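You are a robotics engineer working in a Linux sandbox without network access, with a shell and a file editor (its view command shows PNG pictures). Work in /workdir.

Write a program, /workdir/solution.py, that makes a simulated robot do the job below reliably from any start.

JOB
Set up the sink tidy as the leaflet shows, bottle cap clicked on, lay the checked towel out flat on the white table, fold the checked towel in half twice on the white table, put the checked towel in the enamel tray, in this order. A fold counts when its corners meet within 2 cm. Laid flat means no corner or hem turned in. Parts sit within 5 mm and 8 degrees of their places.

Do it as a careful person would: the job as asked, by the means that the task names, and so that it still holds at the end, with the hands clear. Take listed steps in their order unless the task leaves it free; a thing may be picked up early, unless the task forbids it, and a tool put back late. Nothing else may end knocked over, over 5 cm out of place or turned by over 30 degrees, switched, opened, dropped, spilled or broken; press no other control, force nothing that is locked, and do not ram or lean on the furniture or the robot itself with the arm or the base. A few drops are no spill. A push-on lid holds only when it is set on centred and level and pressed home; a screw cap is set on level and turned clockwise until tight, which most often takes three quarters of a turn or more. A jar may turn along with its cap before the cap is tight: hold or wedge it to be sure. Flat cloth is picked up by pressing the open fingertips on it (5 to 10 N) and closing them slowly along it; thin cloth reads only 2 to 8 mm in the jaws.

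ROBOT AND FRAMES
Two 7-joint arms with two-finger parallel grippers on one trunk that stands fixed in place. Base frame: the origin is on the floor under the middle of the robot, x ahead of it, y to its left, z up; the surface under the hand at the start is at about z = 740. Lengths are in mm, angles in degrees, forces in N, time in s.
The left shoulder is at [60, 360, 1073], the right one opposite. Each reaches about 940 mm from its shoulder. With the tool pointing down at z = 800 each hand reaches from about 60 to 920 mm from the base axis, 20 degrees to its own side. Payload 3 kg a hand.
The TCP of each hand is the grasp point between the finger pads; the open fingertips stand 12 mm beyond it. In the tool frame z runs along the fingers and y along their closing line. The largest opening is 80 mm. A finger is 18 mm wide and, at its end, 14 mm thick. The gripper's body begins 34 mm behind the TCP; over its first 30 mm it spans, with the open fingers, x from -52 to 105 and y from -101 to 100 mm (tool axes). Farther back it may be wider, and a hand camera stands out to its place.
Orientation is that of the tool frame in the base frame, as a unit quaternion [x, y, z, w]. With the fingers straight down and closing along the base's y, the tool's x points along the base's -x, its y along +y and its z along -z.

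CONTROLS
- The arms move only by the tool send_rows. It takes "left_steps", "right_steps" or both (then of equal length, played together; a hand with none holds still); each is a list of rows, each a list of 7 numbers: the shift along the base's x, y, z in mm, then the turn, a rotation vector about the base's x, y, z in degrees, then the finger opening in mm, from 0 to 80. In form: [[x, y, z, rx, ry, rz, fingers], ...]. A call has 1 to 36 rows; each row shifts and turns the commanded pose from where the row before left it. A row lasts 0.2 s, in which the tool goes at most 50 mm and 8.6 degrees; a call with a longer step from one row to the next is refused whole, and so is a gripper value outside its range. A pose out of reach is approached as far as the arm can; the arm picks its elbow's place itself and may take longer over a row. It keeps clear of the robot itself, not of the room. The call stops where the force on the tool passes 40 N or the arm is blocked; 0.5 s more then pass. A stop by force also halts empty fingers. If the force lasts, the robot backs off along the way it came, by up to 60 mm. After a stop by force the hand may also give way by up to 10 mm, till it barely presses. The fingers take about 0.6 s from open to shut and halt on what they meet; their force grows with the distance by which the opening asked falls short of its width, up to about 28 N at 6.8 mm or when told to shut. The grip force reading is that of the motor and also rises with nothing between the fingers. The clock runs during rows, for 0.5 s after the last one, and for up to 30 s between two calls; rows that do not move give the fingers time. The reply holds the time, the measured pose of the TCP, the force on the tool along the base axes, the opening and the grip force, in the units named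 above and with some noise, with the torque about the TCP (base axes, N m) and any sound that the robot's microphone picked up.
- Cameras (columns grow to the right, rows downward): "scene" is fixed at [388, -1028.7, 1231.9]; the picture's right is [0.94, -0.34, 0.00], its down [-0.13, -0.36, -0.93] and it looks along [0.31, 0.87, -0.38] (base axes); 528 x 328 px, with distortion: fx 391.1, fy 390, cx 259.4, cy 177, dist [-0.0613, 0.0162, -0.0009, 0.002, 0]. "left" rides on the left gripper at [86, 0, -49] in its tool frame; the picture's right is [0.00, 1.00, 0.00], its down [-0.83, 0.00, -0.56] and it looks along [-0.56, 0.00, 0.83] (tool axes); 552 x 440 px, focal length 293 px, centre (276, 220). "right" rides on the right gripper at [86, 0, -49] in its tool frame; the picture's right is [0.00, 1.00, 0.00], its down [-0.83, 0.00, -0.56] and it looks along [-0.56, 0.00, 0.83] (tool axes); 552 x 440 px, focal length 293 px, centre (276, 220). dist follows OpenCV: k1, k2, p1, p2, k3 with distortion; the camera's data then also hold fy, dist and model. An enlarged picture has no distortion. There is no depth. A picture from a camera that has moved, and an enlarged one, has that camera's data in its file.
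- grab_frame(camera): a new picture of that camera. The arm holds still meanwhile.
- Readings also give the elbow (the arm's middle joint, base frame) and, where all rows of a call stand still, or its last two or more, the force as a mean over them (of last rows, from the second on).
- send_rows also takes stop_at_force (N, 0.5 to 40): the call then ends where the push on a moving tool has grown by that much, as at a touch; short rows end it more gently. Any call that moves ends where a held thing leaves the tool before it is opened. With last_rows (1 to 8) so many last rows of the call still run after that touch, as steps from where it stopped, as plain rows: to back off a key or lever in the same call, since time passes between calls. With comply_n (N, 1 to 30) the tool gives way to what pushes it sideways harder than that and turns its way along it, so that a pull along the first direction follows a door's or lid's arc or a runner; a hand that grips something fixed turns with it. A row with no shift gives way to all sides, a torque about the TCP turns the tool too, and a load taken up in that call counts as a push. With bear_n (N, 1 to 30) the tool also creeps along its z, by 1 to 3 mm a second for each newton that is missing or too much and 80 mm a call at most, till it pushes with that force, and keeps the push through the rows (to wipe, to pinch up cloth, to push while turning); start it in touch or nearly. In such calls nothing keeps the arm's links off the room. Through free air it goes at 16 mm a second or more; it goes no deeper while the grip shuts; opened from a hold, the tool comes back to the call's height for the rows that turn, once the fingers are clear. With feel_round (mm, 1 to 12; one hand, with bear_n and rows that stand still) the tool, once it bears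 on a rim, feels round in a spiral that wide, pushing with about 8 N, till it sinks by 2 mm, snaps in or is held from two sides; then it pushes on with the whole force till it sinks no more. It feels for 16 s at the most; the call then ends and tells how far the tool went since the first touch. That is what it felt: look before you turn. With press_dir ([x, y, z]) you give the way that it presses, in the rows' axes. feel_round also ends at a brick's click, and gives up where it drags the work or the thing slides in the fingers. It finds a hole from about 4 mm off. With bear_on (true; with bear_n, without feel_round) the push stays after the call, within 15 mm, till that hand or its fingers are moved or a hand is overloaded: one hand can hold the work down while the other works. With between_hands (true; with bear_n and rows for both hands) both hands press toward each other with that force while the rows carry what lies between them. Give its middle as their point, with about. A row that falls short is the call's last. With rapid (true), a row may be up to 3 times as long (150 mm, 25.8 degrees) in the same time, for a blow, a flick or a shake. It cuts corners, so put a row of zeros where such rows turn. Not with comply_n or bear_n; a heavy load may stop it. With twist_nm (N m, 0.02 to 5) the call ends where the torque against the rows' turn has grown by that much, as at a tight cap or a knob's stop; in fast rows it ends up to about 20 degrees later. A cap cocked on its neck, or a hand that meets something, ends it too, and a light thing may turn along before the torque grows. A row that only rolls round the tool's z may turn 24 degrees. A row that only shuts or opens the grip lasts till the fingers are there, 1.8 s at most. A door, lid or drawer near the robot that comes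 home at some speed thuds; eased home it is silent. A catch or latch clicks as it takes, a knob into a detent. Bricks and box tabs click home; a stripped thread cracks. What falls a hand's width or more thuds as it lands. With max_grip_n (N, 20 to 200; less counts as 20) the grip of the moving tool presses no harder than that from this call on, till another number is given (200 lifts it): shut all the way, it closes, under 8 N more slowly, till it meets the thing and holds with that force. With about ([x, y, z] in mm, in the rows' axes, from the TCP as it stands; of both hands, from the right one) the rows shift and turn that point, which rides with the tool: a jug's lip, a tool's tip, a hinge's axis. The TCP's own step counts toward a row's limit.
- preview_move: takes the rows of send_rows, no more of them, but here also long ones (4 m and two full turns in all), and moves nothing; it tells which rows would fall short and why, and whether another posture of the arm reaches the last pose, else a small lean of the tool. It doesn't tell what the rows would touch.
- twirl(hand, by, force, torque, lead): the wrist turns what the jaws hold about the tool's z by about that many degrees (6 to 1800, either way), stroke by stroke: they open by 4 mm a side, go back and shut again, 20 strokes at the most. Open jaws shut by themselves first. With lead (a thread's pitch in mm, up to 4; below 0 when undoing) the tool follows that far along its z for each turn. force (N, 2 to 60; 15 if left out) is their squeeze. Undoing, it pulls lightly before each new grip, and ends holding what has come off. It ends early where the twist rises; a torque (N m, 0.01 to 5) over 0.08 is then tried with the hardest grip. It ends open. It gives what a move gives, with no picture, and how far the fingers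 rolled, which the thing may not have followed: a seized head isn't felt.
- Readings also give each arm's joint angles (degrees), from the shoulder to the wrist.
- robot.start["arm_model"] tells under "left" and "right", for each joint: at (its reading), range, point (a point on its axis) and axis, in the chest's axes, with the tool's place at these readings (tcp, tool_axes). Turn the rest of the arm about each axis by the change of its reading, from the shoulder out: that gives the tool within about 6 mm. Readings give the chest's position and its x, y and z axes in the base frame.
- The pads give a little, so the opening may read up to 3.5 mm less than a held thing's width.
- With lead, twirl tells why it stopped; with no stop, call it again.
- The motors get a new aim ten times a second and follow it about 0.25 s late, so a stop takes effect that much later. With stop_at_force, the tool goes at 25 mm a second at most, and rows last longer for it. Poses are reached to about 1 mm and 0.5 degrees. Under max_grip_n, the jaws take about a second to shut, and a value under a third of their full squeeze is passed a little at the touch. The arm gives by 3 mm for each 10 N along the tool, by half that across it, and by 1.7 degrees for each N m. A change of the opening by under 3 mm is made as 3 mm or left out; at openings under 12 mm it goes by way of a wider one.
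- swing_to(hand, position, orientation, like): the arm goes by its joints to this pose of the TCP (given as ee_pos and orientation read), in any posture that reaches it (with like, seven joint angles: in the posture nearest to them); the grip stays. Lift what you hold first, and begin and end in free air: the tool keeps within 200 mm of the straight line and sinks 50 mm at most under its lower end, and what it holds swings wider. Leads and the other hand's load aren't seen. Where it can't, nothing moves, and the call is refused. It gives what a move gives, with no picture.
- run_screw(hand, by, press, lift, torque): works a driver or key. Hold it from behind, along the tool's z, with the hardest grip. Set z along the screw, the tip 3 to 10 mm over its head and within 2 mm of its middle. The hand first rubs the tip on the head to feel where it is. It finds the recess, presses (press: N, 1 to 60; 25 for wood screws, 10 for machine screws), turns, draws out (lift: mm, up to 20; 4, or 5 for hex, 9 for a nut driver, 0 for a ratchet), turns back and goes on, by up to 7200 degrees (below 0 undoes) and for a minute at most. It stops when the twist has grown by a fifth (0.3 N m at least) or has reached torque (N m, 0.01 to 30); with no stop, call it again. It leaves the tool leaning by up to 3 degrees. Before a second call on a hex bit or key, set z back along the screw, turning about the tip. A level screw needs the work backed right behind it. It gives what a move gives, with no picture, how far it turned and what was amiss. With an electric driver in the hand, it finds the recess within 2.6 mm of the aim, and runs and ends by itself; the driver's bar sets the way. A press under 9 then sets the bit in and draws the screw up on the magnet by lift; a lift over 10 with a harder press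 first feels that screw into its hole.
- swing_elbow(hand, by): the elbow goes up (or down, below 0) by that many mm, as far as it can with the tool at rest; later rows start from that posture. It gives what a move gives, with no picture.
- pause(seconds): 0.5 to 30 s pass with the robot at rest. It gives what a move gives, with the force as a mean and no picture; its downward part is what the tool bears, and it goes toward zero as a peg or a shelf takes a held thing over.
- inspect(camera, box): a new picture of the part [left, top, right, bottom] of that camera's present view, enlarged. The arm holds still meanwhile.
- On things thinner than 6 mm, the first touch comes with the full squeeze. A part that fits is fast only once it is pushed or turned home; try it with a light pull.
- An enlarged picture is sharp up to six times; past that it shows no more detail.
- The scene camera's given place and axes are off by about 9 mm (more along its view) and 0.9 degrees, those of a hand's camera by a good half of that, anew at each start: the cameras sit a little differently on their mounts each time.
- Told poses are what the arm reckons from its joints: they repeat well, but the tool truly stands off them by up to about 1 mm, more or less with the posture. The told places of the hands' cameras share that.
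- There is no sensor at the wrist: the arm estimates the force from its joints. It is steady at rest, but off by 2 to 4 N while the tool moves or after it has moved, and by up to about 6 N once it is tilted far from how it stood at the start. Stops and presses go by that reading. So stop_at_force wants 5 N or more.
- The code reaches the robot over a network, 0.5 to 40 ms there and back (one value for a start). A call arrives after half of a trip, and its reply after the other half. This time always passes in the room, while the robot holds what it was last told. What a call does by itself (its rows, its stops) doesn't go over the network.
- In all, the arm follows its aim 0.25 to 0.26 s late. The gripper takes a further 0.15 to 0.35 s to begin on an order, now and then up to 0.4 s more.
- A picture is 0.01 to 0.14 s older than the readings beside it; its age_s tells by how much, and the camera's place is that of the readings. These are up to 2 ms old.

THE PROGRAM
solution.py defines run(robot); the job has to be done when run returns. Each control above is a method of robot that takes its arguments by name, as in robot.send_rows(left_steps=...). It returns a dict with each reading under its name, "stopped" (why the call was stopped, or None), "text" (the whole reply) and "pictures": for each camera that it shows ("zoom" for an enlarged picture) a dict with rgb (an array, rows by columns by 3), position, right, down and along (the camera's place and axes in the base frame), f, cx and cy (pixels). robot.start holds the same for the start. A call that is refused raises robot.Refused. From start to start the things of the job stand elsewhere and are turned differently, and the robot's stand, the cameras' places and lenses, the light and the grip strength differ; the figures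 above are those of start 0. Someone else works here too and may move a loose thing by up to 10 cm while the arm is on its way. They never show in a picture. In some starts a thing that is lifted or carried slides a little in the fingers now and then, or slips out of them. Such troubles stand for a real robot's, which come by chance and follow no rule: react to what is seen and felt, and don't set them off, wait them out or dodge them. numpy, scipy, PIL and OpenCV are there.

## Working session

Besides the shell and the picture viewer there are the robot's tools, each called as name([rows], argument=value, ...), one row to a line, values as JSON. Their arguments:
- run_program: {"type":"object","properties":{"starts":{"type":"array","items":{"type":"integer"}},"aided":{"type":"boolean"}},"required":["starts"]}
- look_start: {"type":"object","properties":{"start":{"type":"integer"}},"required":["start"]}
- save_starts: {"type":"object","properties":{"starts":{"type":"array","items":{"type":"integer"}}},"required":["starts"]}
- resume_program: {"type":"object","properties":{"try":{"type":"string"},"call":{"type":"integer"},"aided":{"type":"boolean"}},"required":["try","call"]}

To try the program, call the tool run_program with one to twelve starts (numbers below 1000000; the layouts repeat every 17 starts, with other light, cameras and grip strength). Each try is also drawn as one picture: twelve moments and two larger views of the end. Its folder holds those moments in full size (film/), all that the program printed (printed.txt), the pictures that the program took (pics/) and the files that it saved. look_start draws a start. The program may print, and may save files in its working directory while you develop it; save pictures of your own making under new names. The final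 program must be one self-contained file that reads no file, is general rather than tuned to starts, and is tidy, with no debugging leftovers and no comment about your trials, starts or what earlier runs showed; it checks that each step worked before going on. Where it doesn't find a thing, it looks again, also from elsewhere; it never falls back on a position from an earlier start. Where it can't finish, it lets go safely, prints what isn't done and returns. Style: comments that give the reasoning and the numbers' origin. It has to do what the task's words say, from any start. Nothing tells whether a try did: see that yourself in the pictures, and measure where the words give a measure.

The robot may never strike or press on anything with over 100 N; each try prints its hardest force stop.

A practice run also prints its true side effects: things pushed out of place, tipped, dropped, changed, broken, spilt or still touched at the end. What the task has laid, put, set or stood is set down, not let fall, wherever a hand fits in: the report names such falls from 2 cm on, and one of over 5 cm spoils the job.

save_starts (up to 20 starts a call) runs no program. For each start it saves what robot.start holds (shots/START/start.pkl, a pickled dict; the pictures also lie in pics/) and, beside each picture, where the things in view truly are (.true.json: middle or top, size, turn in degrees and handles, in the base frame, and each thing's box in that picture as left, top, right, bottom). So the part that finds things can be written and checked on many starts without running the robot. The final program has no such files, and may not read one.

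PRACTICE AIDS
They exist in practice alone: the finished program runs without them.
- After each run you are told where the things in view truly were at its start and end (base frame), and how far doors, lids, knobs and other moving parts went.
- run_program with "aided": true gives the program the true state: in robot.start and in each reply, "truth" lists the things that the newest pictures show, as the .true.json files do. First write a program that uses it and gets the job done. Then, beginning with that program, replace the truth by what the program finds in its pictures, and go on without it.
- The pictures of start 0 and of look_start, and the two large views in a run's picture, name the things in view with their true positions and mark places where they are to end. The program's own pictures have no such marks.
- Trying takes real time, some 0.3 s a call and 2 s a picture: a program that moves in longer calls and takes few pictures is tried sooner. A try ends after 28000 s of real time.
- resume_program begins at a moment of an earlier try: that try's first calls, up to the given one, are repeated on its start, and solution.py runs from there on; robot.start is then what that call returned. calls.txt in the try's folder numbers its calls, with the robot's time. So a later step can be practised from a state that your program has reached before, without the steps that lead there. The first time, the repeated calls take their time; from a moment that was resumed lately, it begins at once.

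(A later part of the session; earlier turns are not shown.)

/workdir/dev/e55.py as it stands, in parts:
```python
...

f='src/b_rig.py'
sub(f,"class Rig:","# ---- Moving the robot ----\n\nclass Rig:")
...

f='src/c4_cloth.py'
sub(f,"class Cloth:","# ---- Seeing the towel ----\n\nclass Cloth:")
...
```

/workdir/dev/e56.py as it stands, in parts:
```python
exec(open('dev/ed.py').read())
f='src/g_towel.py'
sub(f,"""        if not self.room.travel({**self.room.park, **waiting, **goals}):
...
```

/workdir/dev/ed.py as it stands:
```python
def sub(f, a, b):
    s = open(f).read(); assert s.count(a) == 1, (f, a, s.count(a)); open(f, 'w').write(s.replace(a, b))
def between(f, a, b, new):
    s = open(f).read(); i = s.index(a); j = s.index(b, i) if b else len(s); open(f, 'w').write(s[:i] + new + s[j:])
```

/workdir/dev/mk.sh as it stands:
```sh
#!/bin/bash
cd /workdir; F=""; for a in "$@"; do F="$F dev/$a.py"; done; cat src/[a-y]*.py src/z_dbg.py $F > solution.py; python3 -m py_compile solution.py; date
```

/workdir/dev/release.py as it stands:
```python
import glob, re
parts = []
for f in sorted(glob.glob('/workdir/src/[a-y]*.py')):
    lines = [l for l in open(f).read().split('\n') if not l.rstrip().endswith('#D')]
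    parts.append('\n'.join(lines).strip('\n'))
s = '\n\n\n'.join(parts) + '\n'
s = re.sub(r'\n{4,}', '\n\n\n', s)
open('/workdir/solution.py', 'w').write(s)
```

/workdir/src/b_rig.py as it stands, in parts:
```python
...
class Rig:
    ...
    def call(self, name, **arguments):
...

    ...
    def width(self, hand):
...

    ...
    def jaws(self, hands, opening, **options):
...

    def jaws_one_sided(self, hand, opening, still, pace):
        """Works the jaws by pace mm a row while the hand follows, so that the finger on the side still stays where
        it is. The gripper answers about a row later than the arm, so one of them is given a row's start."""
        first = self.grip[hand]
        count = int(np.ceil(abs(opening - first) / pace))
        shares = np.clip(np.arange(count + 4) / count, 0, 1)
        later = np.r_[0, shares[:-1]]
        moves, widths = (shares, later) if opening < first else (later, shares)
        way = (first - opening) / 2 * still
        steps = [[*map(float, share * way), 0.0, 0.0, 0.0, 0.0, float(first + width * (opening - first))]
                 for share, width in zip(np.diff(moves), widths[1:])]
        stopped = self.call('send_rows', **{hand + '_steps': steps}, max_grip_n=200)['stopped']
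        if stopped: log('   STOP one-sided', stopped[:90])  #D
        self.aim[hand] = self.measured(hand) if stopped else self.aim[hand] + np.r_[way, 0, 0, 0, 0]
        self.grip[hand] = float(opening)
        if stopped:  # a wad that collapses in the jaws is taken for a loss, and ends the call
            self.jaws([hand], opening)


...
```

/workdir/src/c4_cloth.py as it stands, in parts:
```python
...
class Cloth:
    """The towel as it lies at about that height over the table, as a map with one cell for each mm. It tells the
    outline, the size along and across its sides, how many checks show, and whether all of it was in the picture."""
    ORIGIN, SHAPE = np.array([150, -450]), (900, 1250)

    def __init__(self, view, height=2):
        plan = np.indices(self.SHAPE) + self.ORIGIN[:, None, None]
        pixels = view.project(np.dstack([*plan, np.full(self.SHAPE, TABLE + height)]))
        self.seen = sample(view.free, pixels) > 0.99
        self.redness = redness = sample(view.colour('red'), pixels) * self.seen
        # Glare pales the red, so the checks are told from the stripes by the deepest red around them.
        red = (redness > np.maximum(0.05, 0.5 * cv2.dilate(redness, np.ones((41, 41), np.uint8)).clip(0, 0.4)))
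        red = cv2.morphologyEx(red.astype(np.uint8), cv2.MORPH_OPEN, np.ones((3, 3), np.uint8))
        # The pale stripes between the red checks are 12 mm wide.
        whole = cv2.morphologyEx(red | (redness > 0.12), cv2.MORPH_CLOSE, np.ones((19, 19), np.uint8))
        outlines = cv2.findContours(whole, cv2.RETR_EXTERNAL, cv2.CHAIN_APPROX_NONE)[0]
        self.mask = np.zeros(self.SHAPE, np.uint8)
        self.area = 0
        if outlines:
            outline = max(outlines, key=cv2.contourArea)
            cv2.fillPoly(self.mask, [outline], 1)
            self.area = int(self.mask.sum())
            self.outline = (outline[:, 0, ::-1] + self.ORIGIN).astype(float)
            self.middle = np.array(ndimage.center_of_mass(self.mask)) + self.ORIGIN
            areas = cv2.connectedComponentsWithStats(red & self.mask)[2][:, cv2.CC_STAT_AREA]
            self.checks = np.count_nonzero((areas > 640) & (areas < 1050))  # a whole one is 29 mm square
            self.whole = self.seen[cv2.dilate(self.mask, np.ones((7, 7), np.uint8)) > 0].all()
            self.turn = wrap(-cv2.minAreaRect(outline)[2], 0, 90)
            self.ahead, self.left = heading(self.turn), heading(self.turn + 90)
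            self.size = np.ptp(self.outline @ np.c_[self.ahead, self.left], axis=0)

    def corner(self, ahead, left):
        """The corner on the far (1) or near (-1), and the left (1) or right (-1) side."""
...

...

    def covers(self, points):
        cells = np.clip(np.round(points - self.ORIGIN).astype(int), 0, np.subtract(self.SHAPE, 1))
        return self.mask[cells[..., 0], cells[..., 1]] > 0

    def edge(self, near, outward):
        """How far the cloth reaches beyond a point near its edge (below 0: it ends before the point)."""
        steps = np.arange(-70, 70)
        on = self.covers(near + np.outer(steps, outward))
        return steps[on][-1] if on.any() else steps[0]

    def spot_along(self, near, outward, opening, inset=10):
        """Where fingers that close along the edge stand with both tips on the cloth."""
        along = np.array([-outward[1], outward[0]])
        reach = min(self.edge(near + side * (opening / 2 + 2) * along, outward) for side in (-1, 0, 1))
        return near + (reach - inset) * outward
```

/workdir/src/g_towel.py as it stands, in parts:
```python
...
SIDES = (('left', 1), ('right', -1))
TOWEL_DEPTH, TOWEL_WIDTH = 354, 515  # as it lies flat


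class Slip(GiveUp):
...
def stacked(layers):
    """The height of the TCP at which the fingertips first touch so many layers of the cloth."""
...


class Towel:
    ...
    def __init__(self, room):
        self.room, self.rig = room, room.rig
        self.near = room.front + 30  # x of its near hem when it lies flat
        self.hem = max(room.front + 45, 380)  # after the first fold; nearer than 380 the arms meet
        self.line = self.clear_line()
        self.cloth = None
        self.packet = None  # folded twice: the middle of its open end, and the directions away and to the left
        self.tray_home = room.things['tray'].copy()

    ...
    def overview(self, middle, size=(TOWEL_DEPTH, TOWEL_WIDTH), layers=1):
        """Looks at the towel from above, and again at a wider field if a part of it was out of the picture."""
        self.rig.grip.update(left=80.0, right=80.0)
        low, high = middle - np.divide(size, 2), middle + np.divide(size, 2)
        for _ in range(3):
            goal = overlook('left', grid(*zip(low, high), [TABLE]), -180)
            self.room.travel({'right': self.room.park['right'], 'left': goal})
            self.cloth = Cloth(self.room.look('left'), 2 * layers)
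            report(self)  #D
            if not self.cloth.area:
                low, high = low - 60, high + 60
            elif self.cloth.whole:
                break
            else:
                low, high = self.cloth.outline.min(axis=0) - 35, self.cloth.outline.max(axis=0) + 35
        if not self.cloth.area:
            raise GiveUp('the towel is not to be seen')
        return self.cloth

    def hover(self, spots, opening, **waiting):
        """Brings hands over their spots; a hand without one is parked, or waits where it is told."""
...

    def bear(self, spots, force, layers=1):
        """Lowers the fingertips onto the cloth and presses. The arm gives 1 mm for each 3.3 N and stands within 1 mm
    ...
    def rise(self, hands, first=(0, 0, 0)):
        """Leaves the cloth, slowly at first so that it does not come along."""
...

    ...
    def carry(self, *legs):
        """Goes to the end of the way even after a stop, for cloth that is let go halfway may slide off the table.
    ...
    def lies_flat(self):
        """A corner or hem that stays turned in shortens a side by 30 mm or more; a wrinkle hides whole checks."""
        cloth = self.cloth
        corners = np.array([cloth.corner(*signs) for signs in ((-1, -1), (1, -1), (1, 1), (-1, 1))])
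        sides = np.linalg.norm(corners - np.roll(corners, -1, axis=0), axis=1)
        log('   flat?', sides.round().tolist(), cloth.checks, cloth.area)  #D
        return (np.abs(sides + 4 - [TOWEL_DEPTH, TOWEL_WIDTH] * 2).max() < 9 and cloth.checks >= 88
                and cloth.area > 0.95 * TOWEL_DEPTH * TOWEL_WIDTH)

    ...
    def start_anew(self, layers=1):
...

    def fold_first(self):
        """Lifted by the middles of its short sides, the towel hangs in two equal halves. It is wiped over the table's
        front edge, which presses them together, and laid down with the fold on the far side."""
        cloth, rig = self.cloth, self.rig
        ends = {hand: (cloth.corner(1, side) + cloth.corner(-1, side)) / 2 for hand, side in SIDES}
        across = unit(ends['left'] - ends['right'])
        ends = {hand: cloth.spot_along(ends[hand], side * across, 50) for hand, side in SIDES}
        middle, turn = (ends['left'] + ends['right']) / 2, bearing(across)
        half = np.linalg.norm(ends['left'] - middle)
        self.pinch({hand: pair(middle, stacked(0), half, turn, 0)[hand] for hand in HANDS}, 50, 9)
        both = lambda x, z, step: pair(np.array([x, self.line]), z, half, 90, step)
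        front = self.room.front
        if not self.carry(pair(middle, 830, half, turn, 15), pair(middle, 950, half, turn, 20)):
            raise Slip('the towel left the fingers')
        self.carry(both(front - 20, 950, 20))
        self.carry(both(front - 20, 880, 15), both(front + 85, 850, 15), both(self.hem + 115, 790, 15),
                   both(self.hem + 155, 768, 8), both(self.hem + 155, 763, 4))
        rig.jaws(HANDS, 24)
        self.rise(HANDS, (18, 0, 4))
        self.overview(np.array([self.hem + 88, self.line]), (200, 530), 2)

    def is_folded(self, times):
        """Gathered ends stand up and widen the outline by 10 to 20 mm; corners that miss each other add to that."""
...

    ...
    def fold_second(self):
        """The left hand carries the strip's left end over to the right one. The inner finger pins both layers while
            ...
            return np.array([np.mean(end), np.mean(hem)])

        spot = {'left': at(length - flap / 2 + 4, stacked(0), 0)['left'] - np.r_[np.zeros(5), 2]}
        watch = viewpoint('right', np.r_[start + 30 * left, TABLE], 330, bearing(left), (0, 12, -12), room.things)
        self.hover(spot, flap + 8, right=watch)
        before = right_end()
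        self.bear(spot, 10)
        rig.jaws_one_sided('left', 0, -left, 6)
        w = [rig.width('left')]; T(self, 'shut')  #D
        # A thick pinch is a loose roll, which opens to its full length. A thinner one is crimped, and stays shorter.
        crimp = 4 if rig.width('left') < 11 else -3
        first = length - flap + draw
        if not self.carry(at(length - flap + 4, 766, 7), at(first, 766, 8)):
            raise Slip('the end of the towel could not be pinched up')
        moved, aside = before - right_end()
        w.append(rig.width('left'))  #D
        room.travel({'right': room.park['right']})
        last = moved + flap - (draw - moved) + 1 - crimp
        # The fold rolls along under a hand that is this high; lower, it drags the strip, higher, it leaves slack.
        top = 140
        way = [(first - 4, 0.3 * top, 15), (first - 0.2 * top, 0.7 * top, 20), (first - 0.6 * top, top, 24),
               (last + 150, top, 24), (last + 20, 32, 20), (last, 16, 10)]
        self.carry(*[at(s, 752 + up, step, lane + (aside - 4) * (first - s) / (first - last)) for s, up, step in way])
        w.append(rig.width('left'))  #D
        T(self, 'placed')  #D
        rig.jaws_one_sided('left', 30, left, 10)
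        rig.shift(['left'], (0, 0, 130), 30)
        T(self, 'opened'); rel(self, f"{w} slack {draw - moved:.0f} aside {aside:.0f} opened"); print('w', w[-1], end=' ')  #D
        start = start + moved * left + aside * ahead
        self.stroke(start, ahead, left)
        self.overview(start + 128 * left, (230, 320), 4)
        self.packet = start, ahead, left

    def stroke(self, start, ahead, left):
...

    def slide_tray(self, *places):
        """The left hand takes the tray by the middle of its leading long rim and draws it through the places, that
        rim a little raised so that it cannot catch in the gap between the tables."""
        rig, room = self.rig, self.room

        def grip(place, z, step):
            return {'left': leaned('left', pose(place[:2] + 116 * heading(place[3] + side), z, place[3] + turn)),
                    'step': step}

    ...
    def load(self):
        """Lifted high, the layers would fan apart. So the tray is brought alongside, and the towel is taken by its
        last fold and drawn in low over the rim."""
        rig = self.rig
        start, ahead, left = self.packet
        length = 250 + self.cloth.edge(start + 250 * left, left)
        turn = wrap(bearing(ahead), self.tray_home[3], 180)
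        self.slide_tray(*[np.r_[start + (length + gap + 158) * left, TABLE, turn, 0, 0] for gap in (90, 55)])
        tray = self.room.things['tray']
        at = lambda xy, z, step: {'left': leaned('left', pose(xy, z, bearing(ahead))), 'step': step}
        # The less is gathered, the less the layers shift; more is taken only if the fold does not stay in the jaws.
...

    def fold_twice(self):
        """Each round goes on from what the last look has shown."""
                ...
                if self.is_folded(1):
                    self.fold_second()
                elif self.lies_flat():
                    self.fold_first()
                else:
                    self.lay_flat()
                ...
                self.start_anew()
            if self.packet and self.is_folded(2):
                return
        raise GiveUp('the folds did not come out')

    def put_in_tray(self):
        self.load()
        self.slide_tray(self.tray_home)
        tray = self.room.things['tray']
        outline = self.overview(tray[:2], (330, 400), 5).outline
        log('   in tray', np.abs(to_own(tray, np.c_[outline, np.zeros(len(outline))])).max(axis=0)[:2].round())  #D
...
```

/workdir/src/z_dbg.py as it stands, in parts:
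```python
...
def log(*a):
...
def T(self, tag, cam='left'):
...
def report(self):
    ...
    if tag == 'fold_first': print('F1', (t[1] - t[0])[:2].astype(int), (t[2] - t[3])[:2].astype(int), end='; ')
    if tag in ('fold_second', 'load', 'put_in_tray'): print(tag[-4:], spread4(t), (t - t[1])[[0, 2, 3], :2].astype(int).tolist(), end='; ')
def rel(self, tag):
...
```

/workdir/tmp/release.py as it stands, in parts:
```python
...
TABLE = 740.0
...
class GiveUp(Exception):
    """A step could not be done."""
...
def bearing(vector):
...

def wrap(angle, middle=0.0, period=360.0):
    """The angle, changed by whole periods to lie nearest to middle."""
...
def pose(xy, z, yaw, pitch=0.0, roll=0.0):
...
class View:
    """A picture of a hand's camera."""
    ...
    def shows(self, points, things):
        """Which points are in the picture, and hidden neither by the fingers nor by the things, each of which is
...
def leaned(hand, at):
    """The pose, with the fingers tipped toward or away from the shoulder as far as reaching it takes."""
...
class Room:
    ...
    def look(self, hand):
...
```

```bash
cd /workdir && cp -r src src_bak4 && python3 - <<'EOF'
exec(open('dev/ed.py').read())
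f='src/c4_cloth.py'
sub(f,"""    ORIGIN, SHAPE = np.array([150, -450]), (900, 1250)
""","""    ORIGIN, SHAPE = np.array([150, -450]), (900, 1250)
    REPEAT = 41  # of the pattern
""")
sub(f,"""            areas = cv2.connectedComponentsWithStats(red & self.mask)[2][:, cv2.CC_STAT_AREA]
            self.checks = np.count_nonzero((areas > 640) & (areas < 1050))  # a whole one is 29 mm square
""","""            areas = cv2.connectedComponentsWithStats(red & self.mask)[2][:, cv2.CC_STAT_AREA]
            usual = np.median(areas[areas > 300])  # a whole check seems 25 to 29 mm square, depending on the light
            self.checks = np.count_nonzero(np.abs(areas / usual - 1) < 0.22)
""")
sub(f,"""    def covers(self, points):
        cells = np.clip(np.round(points - self.ORIGIN).astype(int), 0, np.subtract(self.SHAPE, 1))
        return self.mask[cells[..., 0], cells[..., 1]] > 0
""","""    def cells(self, points):
        cells = np.clip(np.round(points - self.ORIGIN).astype(int), 0, np.subtract(self.SHAPE, 1))
        return cells[..., 0], cells[..., 1]
""")
sub(f,"on = self.covers(near + np.outer(steps, outward))","on = self.mask[self.cells(near + np.outer(steps, outward))] > 0")
sub(f,"""        return near + (reach - inset) * outward
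""",'''        return near + (reach - inset) * outward

    def stripes_from(self, ahead, left):
        """Where the top layer's pattern begins, counted along the hem from the outline at a corner. It is read from
        one repeat that lies far enough in to be on the top layer."""
        outward = left * self.left
        lanes = self.corner(ahead, left) - np.outer(np.arange(5, 45), ahead * self.ahead)
        lanes += np.median([self.edge(lane, outward) for lane in lanes]) * outward
        steps = 30 + np.arange(self.REPEAT)
        wave = self.redness[self.cells(lanes[:, None] - np.outer(steps, outward))].mean(axis=0)
        return np.angle(wave @ np.exp(2j * np.pi * steps / self.REPEAT)) / (2 * np.pi) * self.REPEAT
''')
f='src/g_towel.py'
sub(f,"""        self.packet = None  # folded twice: the middle of its open end, and the directions away and to the left
""","""        self.stripes = None  # where the pattern begins at the corner that comes to lie on top
""")
sub(f,"cloth.checks >= 88","cloth.checks >= 92")
sub(f,"a wrinkle hides whole checks.","a wrinkle hides some of the 96 checks.")
sub(f,'''"""A corner or hem that stays turned in shortens a side by 30 mm or more; a wrinkle hides some of the 96 checks."""''','''"""A corner or hem that is turned in shortens a side by 30 mm or more; a wrinkle hides some of the 96 checks."""''')
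sub(f,"""        cloth, rig = self.cloth, self.rig
        ends = {hand""","""        cloth, rig = self.cloth, self.rig
        self.stripes = cloth.stripes_from(1, 1)
        ends = {hand""")
sub(f,"crimp = 4 if rig.width('left') < 11 else -3","crimp = 2 if rig.width('left') < 11 else -2")
sub(f,"""        self.packet = start, ahead, left
""","")
sub(f,"""    def slide_tray(self, *places):""",'''    def even_out(self, layers):
        """The top layer runs round the outside of the last fold and may end short of the others, which its pattern
        shows. It is then pinched up near its corner, so lightly that the layers under it stay, and drawn out. Fingers
        that open while they still press iron the pinch out again."""
        rig, opening = self.rig, 56
        for worst in (13, 17):
            cloth = self.cloth
            lag = wrap(cloth.stripes_from(-1, -1) - self.stripes + 1, 19, cloth.REPEAT)
            log('   lag', round(lag, 1))  #D
            if lag < worst:
                return
            spot = cloth.corner(-1, -1) + 50 * cloth.ahead + (lag + 14) * cloth.left

            def at(out, z, step=4):
                return {'left': leaned('left', pose(spot - out * cloth.left, z, cloth.turn - 90)), 'step': step}

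            above = {'left': at(0, stacked(layers))['left']}
            self.hover(above, opening)
            self.bear(above, 4.5, layers)
            z = rig.aim['left'][2]
            rig.jaws(['left'], 0, max_grip_n=20)
            log('   top', rig.width('left'))  #D
            if 0.9 < rig.width('left') < 9:  # a thicker pinch has all the layers
                self.carry(at(0, z + 8), at(lag - 3, z + 8), at(lag - 3, z - 1))
            rig.open_slowly('left', opening)
            self.rise(['left'])
            self.overview(cloth.middle, (230, 320), layers)

    def slide_tray(self, *places):''')
between(f,"        start, ahead, left = self.packet\n","    def fold_twice",'''        ahead, left = self.cloth.ahead, self.cloth.left

        def fold():
            near = self.cloth.middle + TOWEL_WIDTH / 4 * left
            return near + self.cloth.edge(near, left) * left

        turn = wrap(bearing(ahead), self.tray_home[3], 180)
        self.slide_tray(*[np.r_[fold() + (gap + 158) * left, TABLE, turn, 0, 0] for gap in (90, 55)])
        tray = self.room.things['tray']
        at = lambda xy, z, step: {'left': leaned('left', pose(xy, z, bearing(ahead))), 'step': step}
        # The less is gathered, the less the layers shift; more is taken only if the fold does not stay in the jaws.
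        for inner in (16, 18, 21, 25, 30):
            hold, opening = fold() - inner * left, inner + 14
            spot = {'left': at(hold + opening / 2 * left, stacked(0), 0)['left'] - np.r_[np.zeros(5), 2]}
            self.hover(spot, opening)
            self.bear(spot, 8, 2)
            rig.jaws_one_sided('left', 0, -left, 6)
            log('   tube', inner, rig.width('left'))  #D
            if self.carry(at(hold + 5 * left, 790, 10)):
                break
            self.start_anew(4)
        else:
            raise GiveUp('the folded towel cannot be picked up')
        end = tray[:2] + (TOWEL_WIDTH / 4 - inner + 10) * left
        self.carry(at(hold + 25 * left, 806, 10), at(end - 60 * left, 806, 16), at(end, 776, 10))
        log('   dragged', rig.width('left'))  #D
        rig.jaws(['left'], 30)
        self.rise(['left'], (*(12 * left), 4))
        self.overview(tray[:2], (270, 360), IN_TRAY)

''')
sub(f,"""                    self.fold_second()
                elif""","""                    self.fold_second()
                    if self.is_folded(2):
                        return self.even_out(4)
                elif""")
sub(f,"""            if self.packet and self.is_folded(2):
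                return
""","")
sub(f,"""        self.load()
""","""        self.load()
        self.even_out(IN_TRAY)
""")
sub(f,"self.overview(tray[:2], (330, 400), 5)","self.overview(tray[:2], (330, 400), IN_TRAY)")
sub(f,"""TOWEL_DEPTH, TOWEL_WIDTH = 354, 515  # as it lies flat
""","""TOWEL_DEPTH, TOWEL_WIDTH = 354, 515  # as it lies flat
IN_TRAY = 7.5  # folded twice and on the tray's 4 mm floor, it lies as high as so many layers
""")
sub(f,"self.cloth = Cloth(self.room.look('left'), 2 * layers)","self.cloth = Cloth(self.room.look('left'), 1 + 1.4 * layers)")
f='src/b_rig.py'
sub(f,"""    def jaws_one_sided(""",'''    def open_slowly(self, hand, opening):
        self.grip[hand] = float(opening)
        steps = [[0.0] * 6 + [float(width)] for width in np.linspace(6, opening, 9)]
        if self.call('send_rows', **{hand + '_steps': steps}, max_grip_n=200)['stopped']:
            self.jaws([hand], opening)

    def jaws_one_sided(''')
EOF
grep -n "covers\|packet" src/*.py; cat dev/t1.py | head -30; ls -t dev/*.py | head -20; grep -n "Cloth(" src/*.py
```

```text
src/c3_find.py:121:    """The yaw of the bottle, whose label covers 130 degrees about its own -y, and the votes by which that beats any
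exec(open('/workdir/dev/lib.py').read())
ims=[]
for v in load('runs/032_start*/*_far.pkl')+load('runs/032_start*/*_pass.pkl')+load('runs/034_start*/*_flat.pkl'):
    c=Cloth(v,1.5); t=np.array(v.truth['checked towel']['own_corners']); S=[round(np.linalg.norm(t[i]-t[i-1])) for i in range(4)]
    net=weave(c,c.middle); ok=net.shape[:2]==(8,12) and np.isfinite(net).all()
    out=f"{v.file[5:]:32} {S} z{v.truth['checked towel']['top_z']:.0f} whole {c.whole} net {net.shape[:2]} nan {np.isnan(net[...,0]).sum()}"
    if ok:
        cor=[round(np.linalg.norm(c.corner(a,l)-net[-(a>0),-(l>0)])) for a,l in ((-1,-1),(1,-1),(1,1),(-1,1))]
        ed=[[c.edge(p,d) for p in line] for line,d in ((net[0],-c.ahead),(net[-1],c.ahead),(net[:,0],-c.left),(net[:,-1],c.left))]
        sp=[np.linalg.norm(np.diff(net,axis=k),axis=2) for k in (0,1)]
        out+=f" cor {cor} edges {[(int(min(e)),int(max(e))) for e in ed]} sp {[(round(s.min()),round(s.max())) for s in sp]}"
    print(out)
dev/fl3.py
dev/fl2.py
dev/fl.py
dev/lag2.py
dev/lag.py
dev/tp.py
dev/ng.py
dev/v.py
dev/w.py
dev/ld.py
dev/s2.py
dev/info055.py
dev/rs.py
dev/s1.py
dev/e56.py
dev/release.py
dev/e55.py
dev/x12.py
dev/x11.py
dev/x6.py
src/e_room.py:141:        cloth = max((Cloth(view) for view in views['left'][:len(SURVEY)]), key=lambda cloth: cloth.area)
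src/g_towel.py:52:            self.cloth = Cloth(self.room.look('left'), 1 + 1.4 * layers)
src/g_towel.py:304:            cloth = Cloth(room.look('right'), 4)
```

```bash
cd /workdir && cat > dev/lag3.py <<'EOF'
exec(open('dev/lib.py').read())
for d in sorted(glob.glob(sys.argv[1])):
    sm=sorted(glob.glob(d+'/*_smooth.pkl')); ps=sorted(glob.glob(d+'/*_fold_second.pkl')+glob.glob(d+'/*_load.pkl')+glob.glob(d+'/*_even_out.pkl'))
    if not ps: continue
    def C(f,l):
        p=pickle.load(open(f,'rb')); return Cloth(View(p['pic'],80,np.zeros(6)),1+1.4*l), np.array([t for t in p['truth'] if t['name']=='checked towel'][0]['own_corners'])
    c,_=C(sm[-1],1); s0=c.stripes_from(1,1); out=f'{d[5:]} checks {c.checks} s0 {s0:.1f} '
    for f in ps:
        c,own=C(f,7.5 if 'load' in f else 4); y=own[:,:2]@c.left
        out+=f" | {wrap(c.stripes_from(-1,-1)-s0+1,19,41):.0f} ({y[2]-y.min():.0f})"
    print(out)
EOF
python3 dev/lag3.py 'runs/05[35]*'; grep -l "only\|Towel(room)" dev/*.py | head -20; cat dev/e55.py | head -30
```

```text
053_start41 checks 96 s0 -10.6  | 15 (21) | 14 (21) | 35 (65)
053_start42 checks 96 s0 -10.4  | 5 (4) | 13 (12)
053_start43 checks 96 s0 -13.2  | 9 (8) | 15 (15)
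053_start44 checks 96 s0 -9.9  | 5 (6) | 7 (8)
053_start45 checks 96 s0 -10.2  | 9 (8) | 10 (8)
053_start46 checks 96 s0 -11.9  | 15 (13) | 18 (16)
053_start50 checks 96 s0 -10.8  | 3 (3) | 7 (10)
053_start51 checks 96 s0 -8.8  | 4 (4) | 14 (13)
053_start52 checks 96 s0 -10.2  | 11 (12) | 18 (18)
055_start66 checks 96 s0 -10.5  | 18 (16) | 19 (17)
055_start67 checks 96 s0 -8.7  | 13 (15) | 17 (18)
055_start68 checks 96 s0 -10.3  | 3 (3) | 23 (22)
055_start69 checks 96 s0 -10.8  | 6 (7) | 6 (4)
055_start70 checks 96 s0 -10.6  | 3 (5) | 4 (6)
055_start71 checks 96 s0 -11.0  | 13 (13) | 21 (20)
055_start72 checks 96 s0 -9.2  | 1 (0) | 4 (7)
055_start73 checks 96 s0 -12.2  | 4 (0) | 5 (3)
055_start74 checks 96 s0 -9.9  | 4 (6) | 14 (14)
055_start75 checks 96 s0 -10.3  | 3 (4) | 24 (25)
055_start76 checks 96 s0 -9.7  | 18 (18) | 19 (19) | 33 (32)
dev/e55.py
dev/ld.py
dev/u1.py
dev/u2.py
dev/u3.py
dev/u4.py
exec(open('dev/ed.py').read())
f='src/a_head.py'
sub(f,"import itertools\n",'''"""Sets up the sink tidy as its leaflet shows, lays the checked towel flat, folds it twice and puts it in the tray.

Everything is found with the two hand cameras. Colours tell roughly where a thing is; the outline of its known shape
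is then fitted to the edges in several pictures, which gives its place to a fraction of a millimetre. The same fit
tells how each camera really sits on its hand.

The right hand puts the parts into the tidy and looks at each one afterward. A part that was moved or has slipped is
sought anew, and stood up if it has fallen. Both hands spread the towel and make the first fold, with the table's
front edge to flatten it. The left hand makes the second fold and draws the towel into the tray, which is slid
alongside for that and then back to its place. After each step the towel is looked at and measured.

Lengths are in mm, angles in degrees and forces in N, in the base frame. The robot's sizes and limits come from its
description and its arm model; those of the things are measured. A hand's pose is (x, y, z, yaw, pitch, roll), counted
from fingers that point straight down and close along y.
"""
import itertools
''')
sub(f,"UP = np.array([0, 0, 1.0, 0, 0, 0])\nCAMERA_AT = np.array([86.0, 0.0, -49.0])\n","UP = np.array([0, 0, 1.0, 0, 0, 0])  # added to a pose or a place\nCAMERA_AT = np.array([86.0, 0.0, -49.0])  # in the tool frame\n")

f='src/b_rig.py'
sub(f,"class Rig:","# ---- Moving the robot ----\n\nclass Rig:")
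sub(f,'''"""Rows along straight legs; a leg is a dict of goals by hand, with its step in mm a row."""''','''"""Rows along straight legs; a leg is a dict of goals by hand, with its step in mm a row. The usual steps stay
        just inside a row's limits of 50 mm and 8.6 degrees."""''')
sub(f,'''"""Runs the legs; returns why the motion ended early, or None."""''','''"""Runs the legs, 36 rows to a call; returns why the motion ended early, or None. A hand that has come within
        a few mm of its goal is counted as there, so that the readings' small errors do not add up."""''')
sub(f,'''"""Roughly the joint angles for a pose with the elbow on top; the links are 327 and 393 mm long."""''','''"""Roughly the joint angles for a pose with the elbow on top. By the arm model the links are 327 and 393 mm long,
    and their cranks add 14.6 and 26.8 degrees to the readings."""''')
```

```bash
cd /workdir && cat dev/u4.py; cat src/e_room.py | sed -n 1,24p; sed -n 36,185p src/e_room.py
```

```text
def run(robot):
    room, s = begin(robot); k = ORDER.index(s)
    V.update(plateau=140, more=1, high=806, gap=55, aside=-1, tube=(28, 40)); log(V)
    try:
        towel = Towel(room); home = room.things['tray'].copy(); log('line', towel.line, 'front', room.front)
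        towel.make_room()
        towel.overview(np.array(TRUTH['checked towel']['corners']).mean(0)[:2], (420, 330), tag='pleated')
        towel.lay_flat()
        towel.fold_first()
        s = towel.fold_second()
        towel.load(*s)
    except GiveUp as e: print('GAVE UP', e)
ORDER = [0, 2, 3, 4, 5, 6, 9, 10, 11, 12, 13, 16]
# ---- The table and what stands on it ----

# For the left and the right hand: high enough to clear the leaflet, and together they show the whole table.
SURVEY = [(pose((480, 380), 1150, 0, 16), pose((470, -340), 1150, 0, 16)),
          (pose((660, 300), 1130, 0, 12), pose((690, -260), 1130, 0, 12)),
          (pose((560, 560), 1130, -70, 14), pose((680, -450), 1130, 30, 12)),
          (pose((560, 200), 1130, -160, 16), pose((520, -300), 1140, 160, 14))]


class Room:
    """What is known of the table and the things on it, and ways that keep clear of them."""

    def __init__(self, robot):
        self.rig = Rig(robot)
        self.mount = {hand: np.zeros(6) for hand in HANDS}
        self.things = {}
        self.seated = []  # the parts that sit in the tidy
        self.front = self.right = None  # x of the table's front edge, y of its right one
        self.towel = None  # its middle
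        self.park = {'left': pose((440, 620), 1020, -45), 'right': pose((480, -380), 1060, 45)}

    def others(self, *names):
        return {name: place for name, place in self.things.items() if name not in names}

            if clearance(np.linspace(*ends, 14)[1:-1], points, self.things).min() > 20:
                break
        return [*ends, goal]

    def travel(self, goals):
        """Takes empty hands to their goals, and tells whether they arrived. Where the arms hinder each other or the
        joints wind up, each goes alone."""
        rig = self.rig
        ways = {hand: self.way(hand, goal) for hand, goal in goals.items()}
        if rig.move(*[{hand: ways[hand][k] for hand in goals} for k in range(3)]):
            for hand, goal in [*goals.items()] * 2:
                rig.unwind(hand)
                if np.abs(rig.aim[hand] - goal).max() > 3 and rig.move(*[{hand: at} for at in self.way(hand, goal)]):
                    if min(rig.aim[hand][2], goal[2]) > 1000:  # a swing may sag by 50 mm
                        rig.swing(hand, goal)
        for hand in goals:
            if rig.aim[hand][2] > 850:
                rig.unwind(hand)
        return all(np.abs(rig.aim[hand] - goal).max() < 12 for hand, goal in goals.items())

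    def withdraw(self):
        """What is still held is lowered onto the table; then the jaws open, and the hands go up and aside."""
        rig = self.rig
        holding = [hand for hand in HANDS if rig.grip[hand] == 0 and rig.width(hand) > 0.9]
        if holding:
            if min(rig.aim[hand][0] for hand in holding) < self.front:
                rig.shift(holding, (250, 0, 0), 20)
            rig.move({**{hand: at_height(rig.aim[hand], TABLE + 24) for hand in holding}, 'step': 10}, stop_at_force=8)
        rig.jaws(HANDS, 76, max_grip_n=200)
        rig.move({hand: at_height(rig.aim[hand], max(rig.aim[hand][2], 900)) for hand in HANDS})
        self.travel(self.park)

    def orbit(self, hand, target, distance, count, pitches=(0, 15, -12, 30, 42)):
        """Yields views of the target from so many sides."""
        yaws = middle_yaw(hand, target) + np.arange(-135, 136, 15)
        poses = [viewpoint(hand, target, distance, yaw, pitches, self.things) for yaw in yaws]
        poses = [at for at in poses if at is not None]
        if poses and abs(poses[-1][3] - self.rig.aim[hand][3]) < abs(poses[0][3] - self.rig.aim[hand][3]):
            poses.reverse()
        self.rig.grip[hand] = 80.0
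        for k in np.unique(np.linspace(0, len(poses) - 1, count).round()) if poses else []:
            self.travel({hand: poses[int(k)]})
            yield self.look(hand)

    def far_views(self, shift=0):
        """Views of the whole table, by hand; with a shift they are taken from somewhere else."""
        views = {hand: [] for hand in HANDS}
        self.rig.grip.update(left=80.0, right=80.0)
        for poses in SURVEY:
            self.travel({hand: at + np.r_[-shift, shift, np.zeros(4)] for hand, at in zip(HANDS, poses)})
            for hand in HANDS:
                views[hand].append(self.look(hand))
        return views

    def area(self, name):
        """The corners of the part of the table where the thing can be."""
        if name == 'tray':
            return np.array([[self.front + 80, 100], [self.front + 620, 900]])
        return np.array([[self.front + 12, self.right + 12], [self.things['leaflet'][0] + 50, 100]])

    def find_table(self, views):
        self.front = table_edge(views, 0, np.arange(150, 600, 1.5), np.arange(-480, -100, 20))
        if self.front is None:
            return False
        self.right = table_edge(views, 1, np.arange(-800, -400, 1.5), self.front + np.arange(20, 400, 20))
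        leaflet = locate_leaflet(views, self.front)
        self.things = {} if leaflet is None else {'leaflet': leaflet}
        return self.right is not None and leaflet is not None

    def calibrate(self, hand, name, far, distance):
        """Finds a big thing and circles it. Seen from all sides, near and far, its edges tell both where it is and
        how the camera really sits. The near views are added to the far ones."""
        turns = np.array([(yaw, 0.0, 0.0) for yaw in range(0, 180, 10)])
        place, like = search(name, far, plan_grid(*self.area(name), 10), turns, 1)[0]
        near = list(self.orbit(hand, place[:3] + [0, 0, 30], distance, 4)) if like > 0.4 else []
        if len(near) < 3:
            return False
        fits = []
        for turn in (0, 180):  # the colours do not tell the tidy's front from its back
            mount = self.mount[hand].copy()
            for view in near:
                view.correct(mount)
            guess = place + [0, 0, 0, turn, 0, 0]
            fits.append((*fit(name, guess, near, {}, (0, 1, 3), (16, 9, 4, 2.5, 2), mount), mount))
        place, _, mount = max(fits, key=lambda result: result[1])
        far += near
        for view in far:
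            view.correct(mount)
        place, met = fit(name, place, far, self.others(name), (0, 1, 3), (9, 4, 2.5, 2, 2), mount)
        log('   calibrated', name, round(float(like), 2), [round(f[1], 2) for f in fits], round(met, 2), mount.round(1))  #D
        if met > 0.72:
            self.things[name], self.mount[hand] = place, mount
        return met > 0.72

    def survey(self):
        """Finds the table's edges and all the things; the right camera is set by the tidy, the left by the tray."""
        for shift in (0, 35, -35):
            views = self.far_views(shift)
            if (self.find_table(views['right']) and self.calibrate('right', 'tidy', views['right'], 240)
                    and self.calibrate('left', 'tray', views['left'], 350)):
                break
        else:
            raise GiveUp('the table, the leaflet, the tidy or the tray is not to be seen')
        across = self.front + np.arange(-30, 30)  # once more, now that the camera's place is known
        self.front = table_edge(views['right'], 0, across, np.arange(-480, -100, 20)) or self.front
        cloth = max((Cloth(view) for view in views['left'][:len(SURVEY)]), key=lambda cloth: cloth.area)
        self.towel = cloth.middle if cloth.area else np.array([self.front + 250, 50])
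        order = ('bottle', 'sponge', 'brush', 'cap', 'cup')  # the plainest first, for each rules its place out
        for name in order:
            place = locate(name, views['right'], self.things, *self.area(name))
            if place is not None:
                self.things[name] = place
        for name in order:
            if name not in self.things:
                self.find(name, self.area(name).mean(axis=0))
        errors(self)  #D

    def find(self, name, near):
        """Looks for a thing that has been moved or has fallen: first around a point, then all over the table, and
        at last from close by. What sits in the tidy has gone along with it."""
        hand = 'left' if name == 'tray' else 'right'
        riders = self.seated if name == 'tidy' else []
        others, fallen = self.others(name, *riders), name in LYING
        low, high = self.area(name)
        views = list(self.orbit(hand, np.r_[near, TABLE + 30], 400, 3))
        # Someone may have moved it by 100 mm, and a part that falls may roll a little farther.
        place = locate(name, views, others, np.maximum(low, near - 170), np.minimum(high, near + 170), fallen)
        if place is None:
            place = locate(name, self.far_views(20)[hand], others, low, high, fallen)
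        if place is None:
            raise GiveUp(f'the {name} is not to be found')
        for part in riders:
            self.things[part] = np.r_[to_base(place, to_own(self.things[name], self.things[part][:3])), place[3:]]
        self.things[name] = place
        if name != 'tray':
            middle = to_base(place, middle_of(name))
            views = list(self.orbit(hand, middle, 230, 3))
            closer = locate(name, views, self.others(name), middle[:2] - 21, middle[:2] + 21, fallen)
            self.things[name] = place if closer is None else closer
        errors(self, name)  #D

    def confirm(self, name, views):
        """Whether the views show the thing within a few mm of where it was thought; its place is refined."""
        before = self.things[name]
        place, met = fit(name, before, views, self.others(name), loose(name), (12, 5, 2.5, 2))
        log('   confirm', name, (place - before)[[0, 1, 3]].round(1).tolist(), round(met, 2), round(float(likeness(name, place[None], views)[0]), 2))  #D
        if met < 0.5 or np.linalg.norm(place[:2] - before[:2]) > 12:
            return False
        self.things[name] = place
        return True
```

```bash
cd /workdir && python3 - <<'EOF'
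exec(open('dev/ed.py').read())
f='src/z_dbg.py'
sub(f,"if tag in ('fold_second', 'load', 'put_in_tray')","if tag in ('fold_second', 'load', 'put_in_tray', 'even_out')")
f='src/g_towel.py'
sub(f,"; T(self, 'shut')  #D","  #D")
sub(f,"        T(self, 'placed')  #D\n","")
sub(f,"""T(self, 'opened'); rel(self, f"{w} slack {draw - moved:.0f} aside {aside:.0f} opened");""","""rel(self, f"{w} slack {draw - moved:.0f} aside {aside:.0f} opened");""")
EOF
python3 dev/release.py && python3 dev/undef.py; dev/mk.sh
```

```text
undefined set()
unused ['run', '__init__', '__init__', '__init__', '__init__', '__init__', '__init__'] []
unread attrs set()
self attrs unknown {'SHAPE', 'REPEAT', 'ORIGIN'}
long lines []
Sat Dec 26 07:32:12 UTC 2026
```

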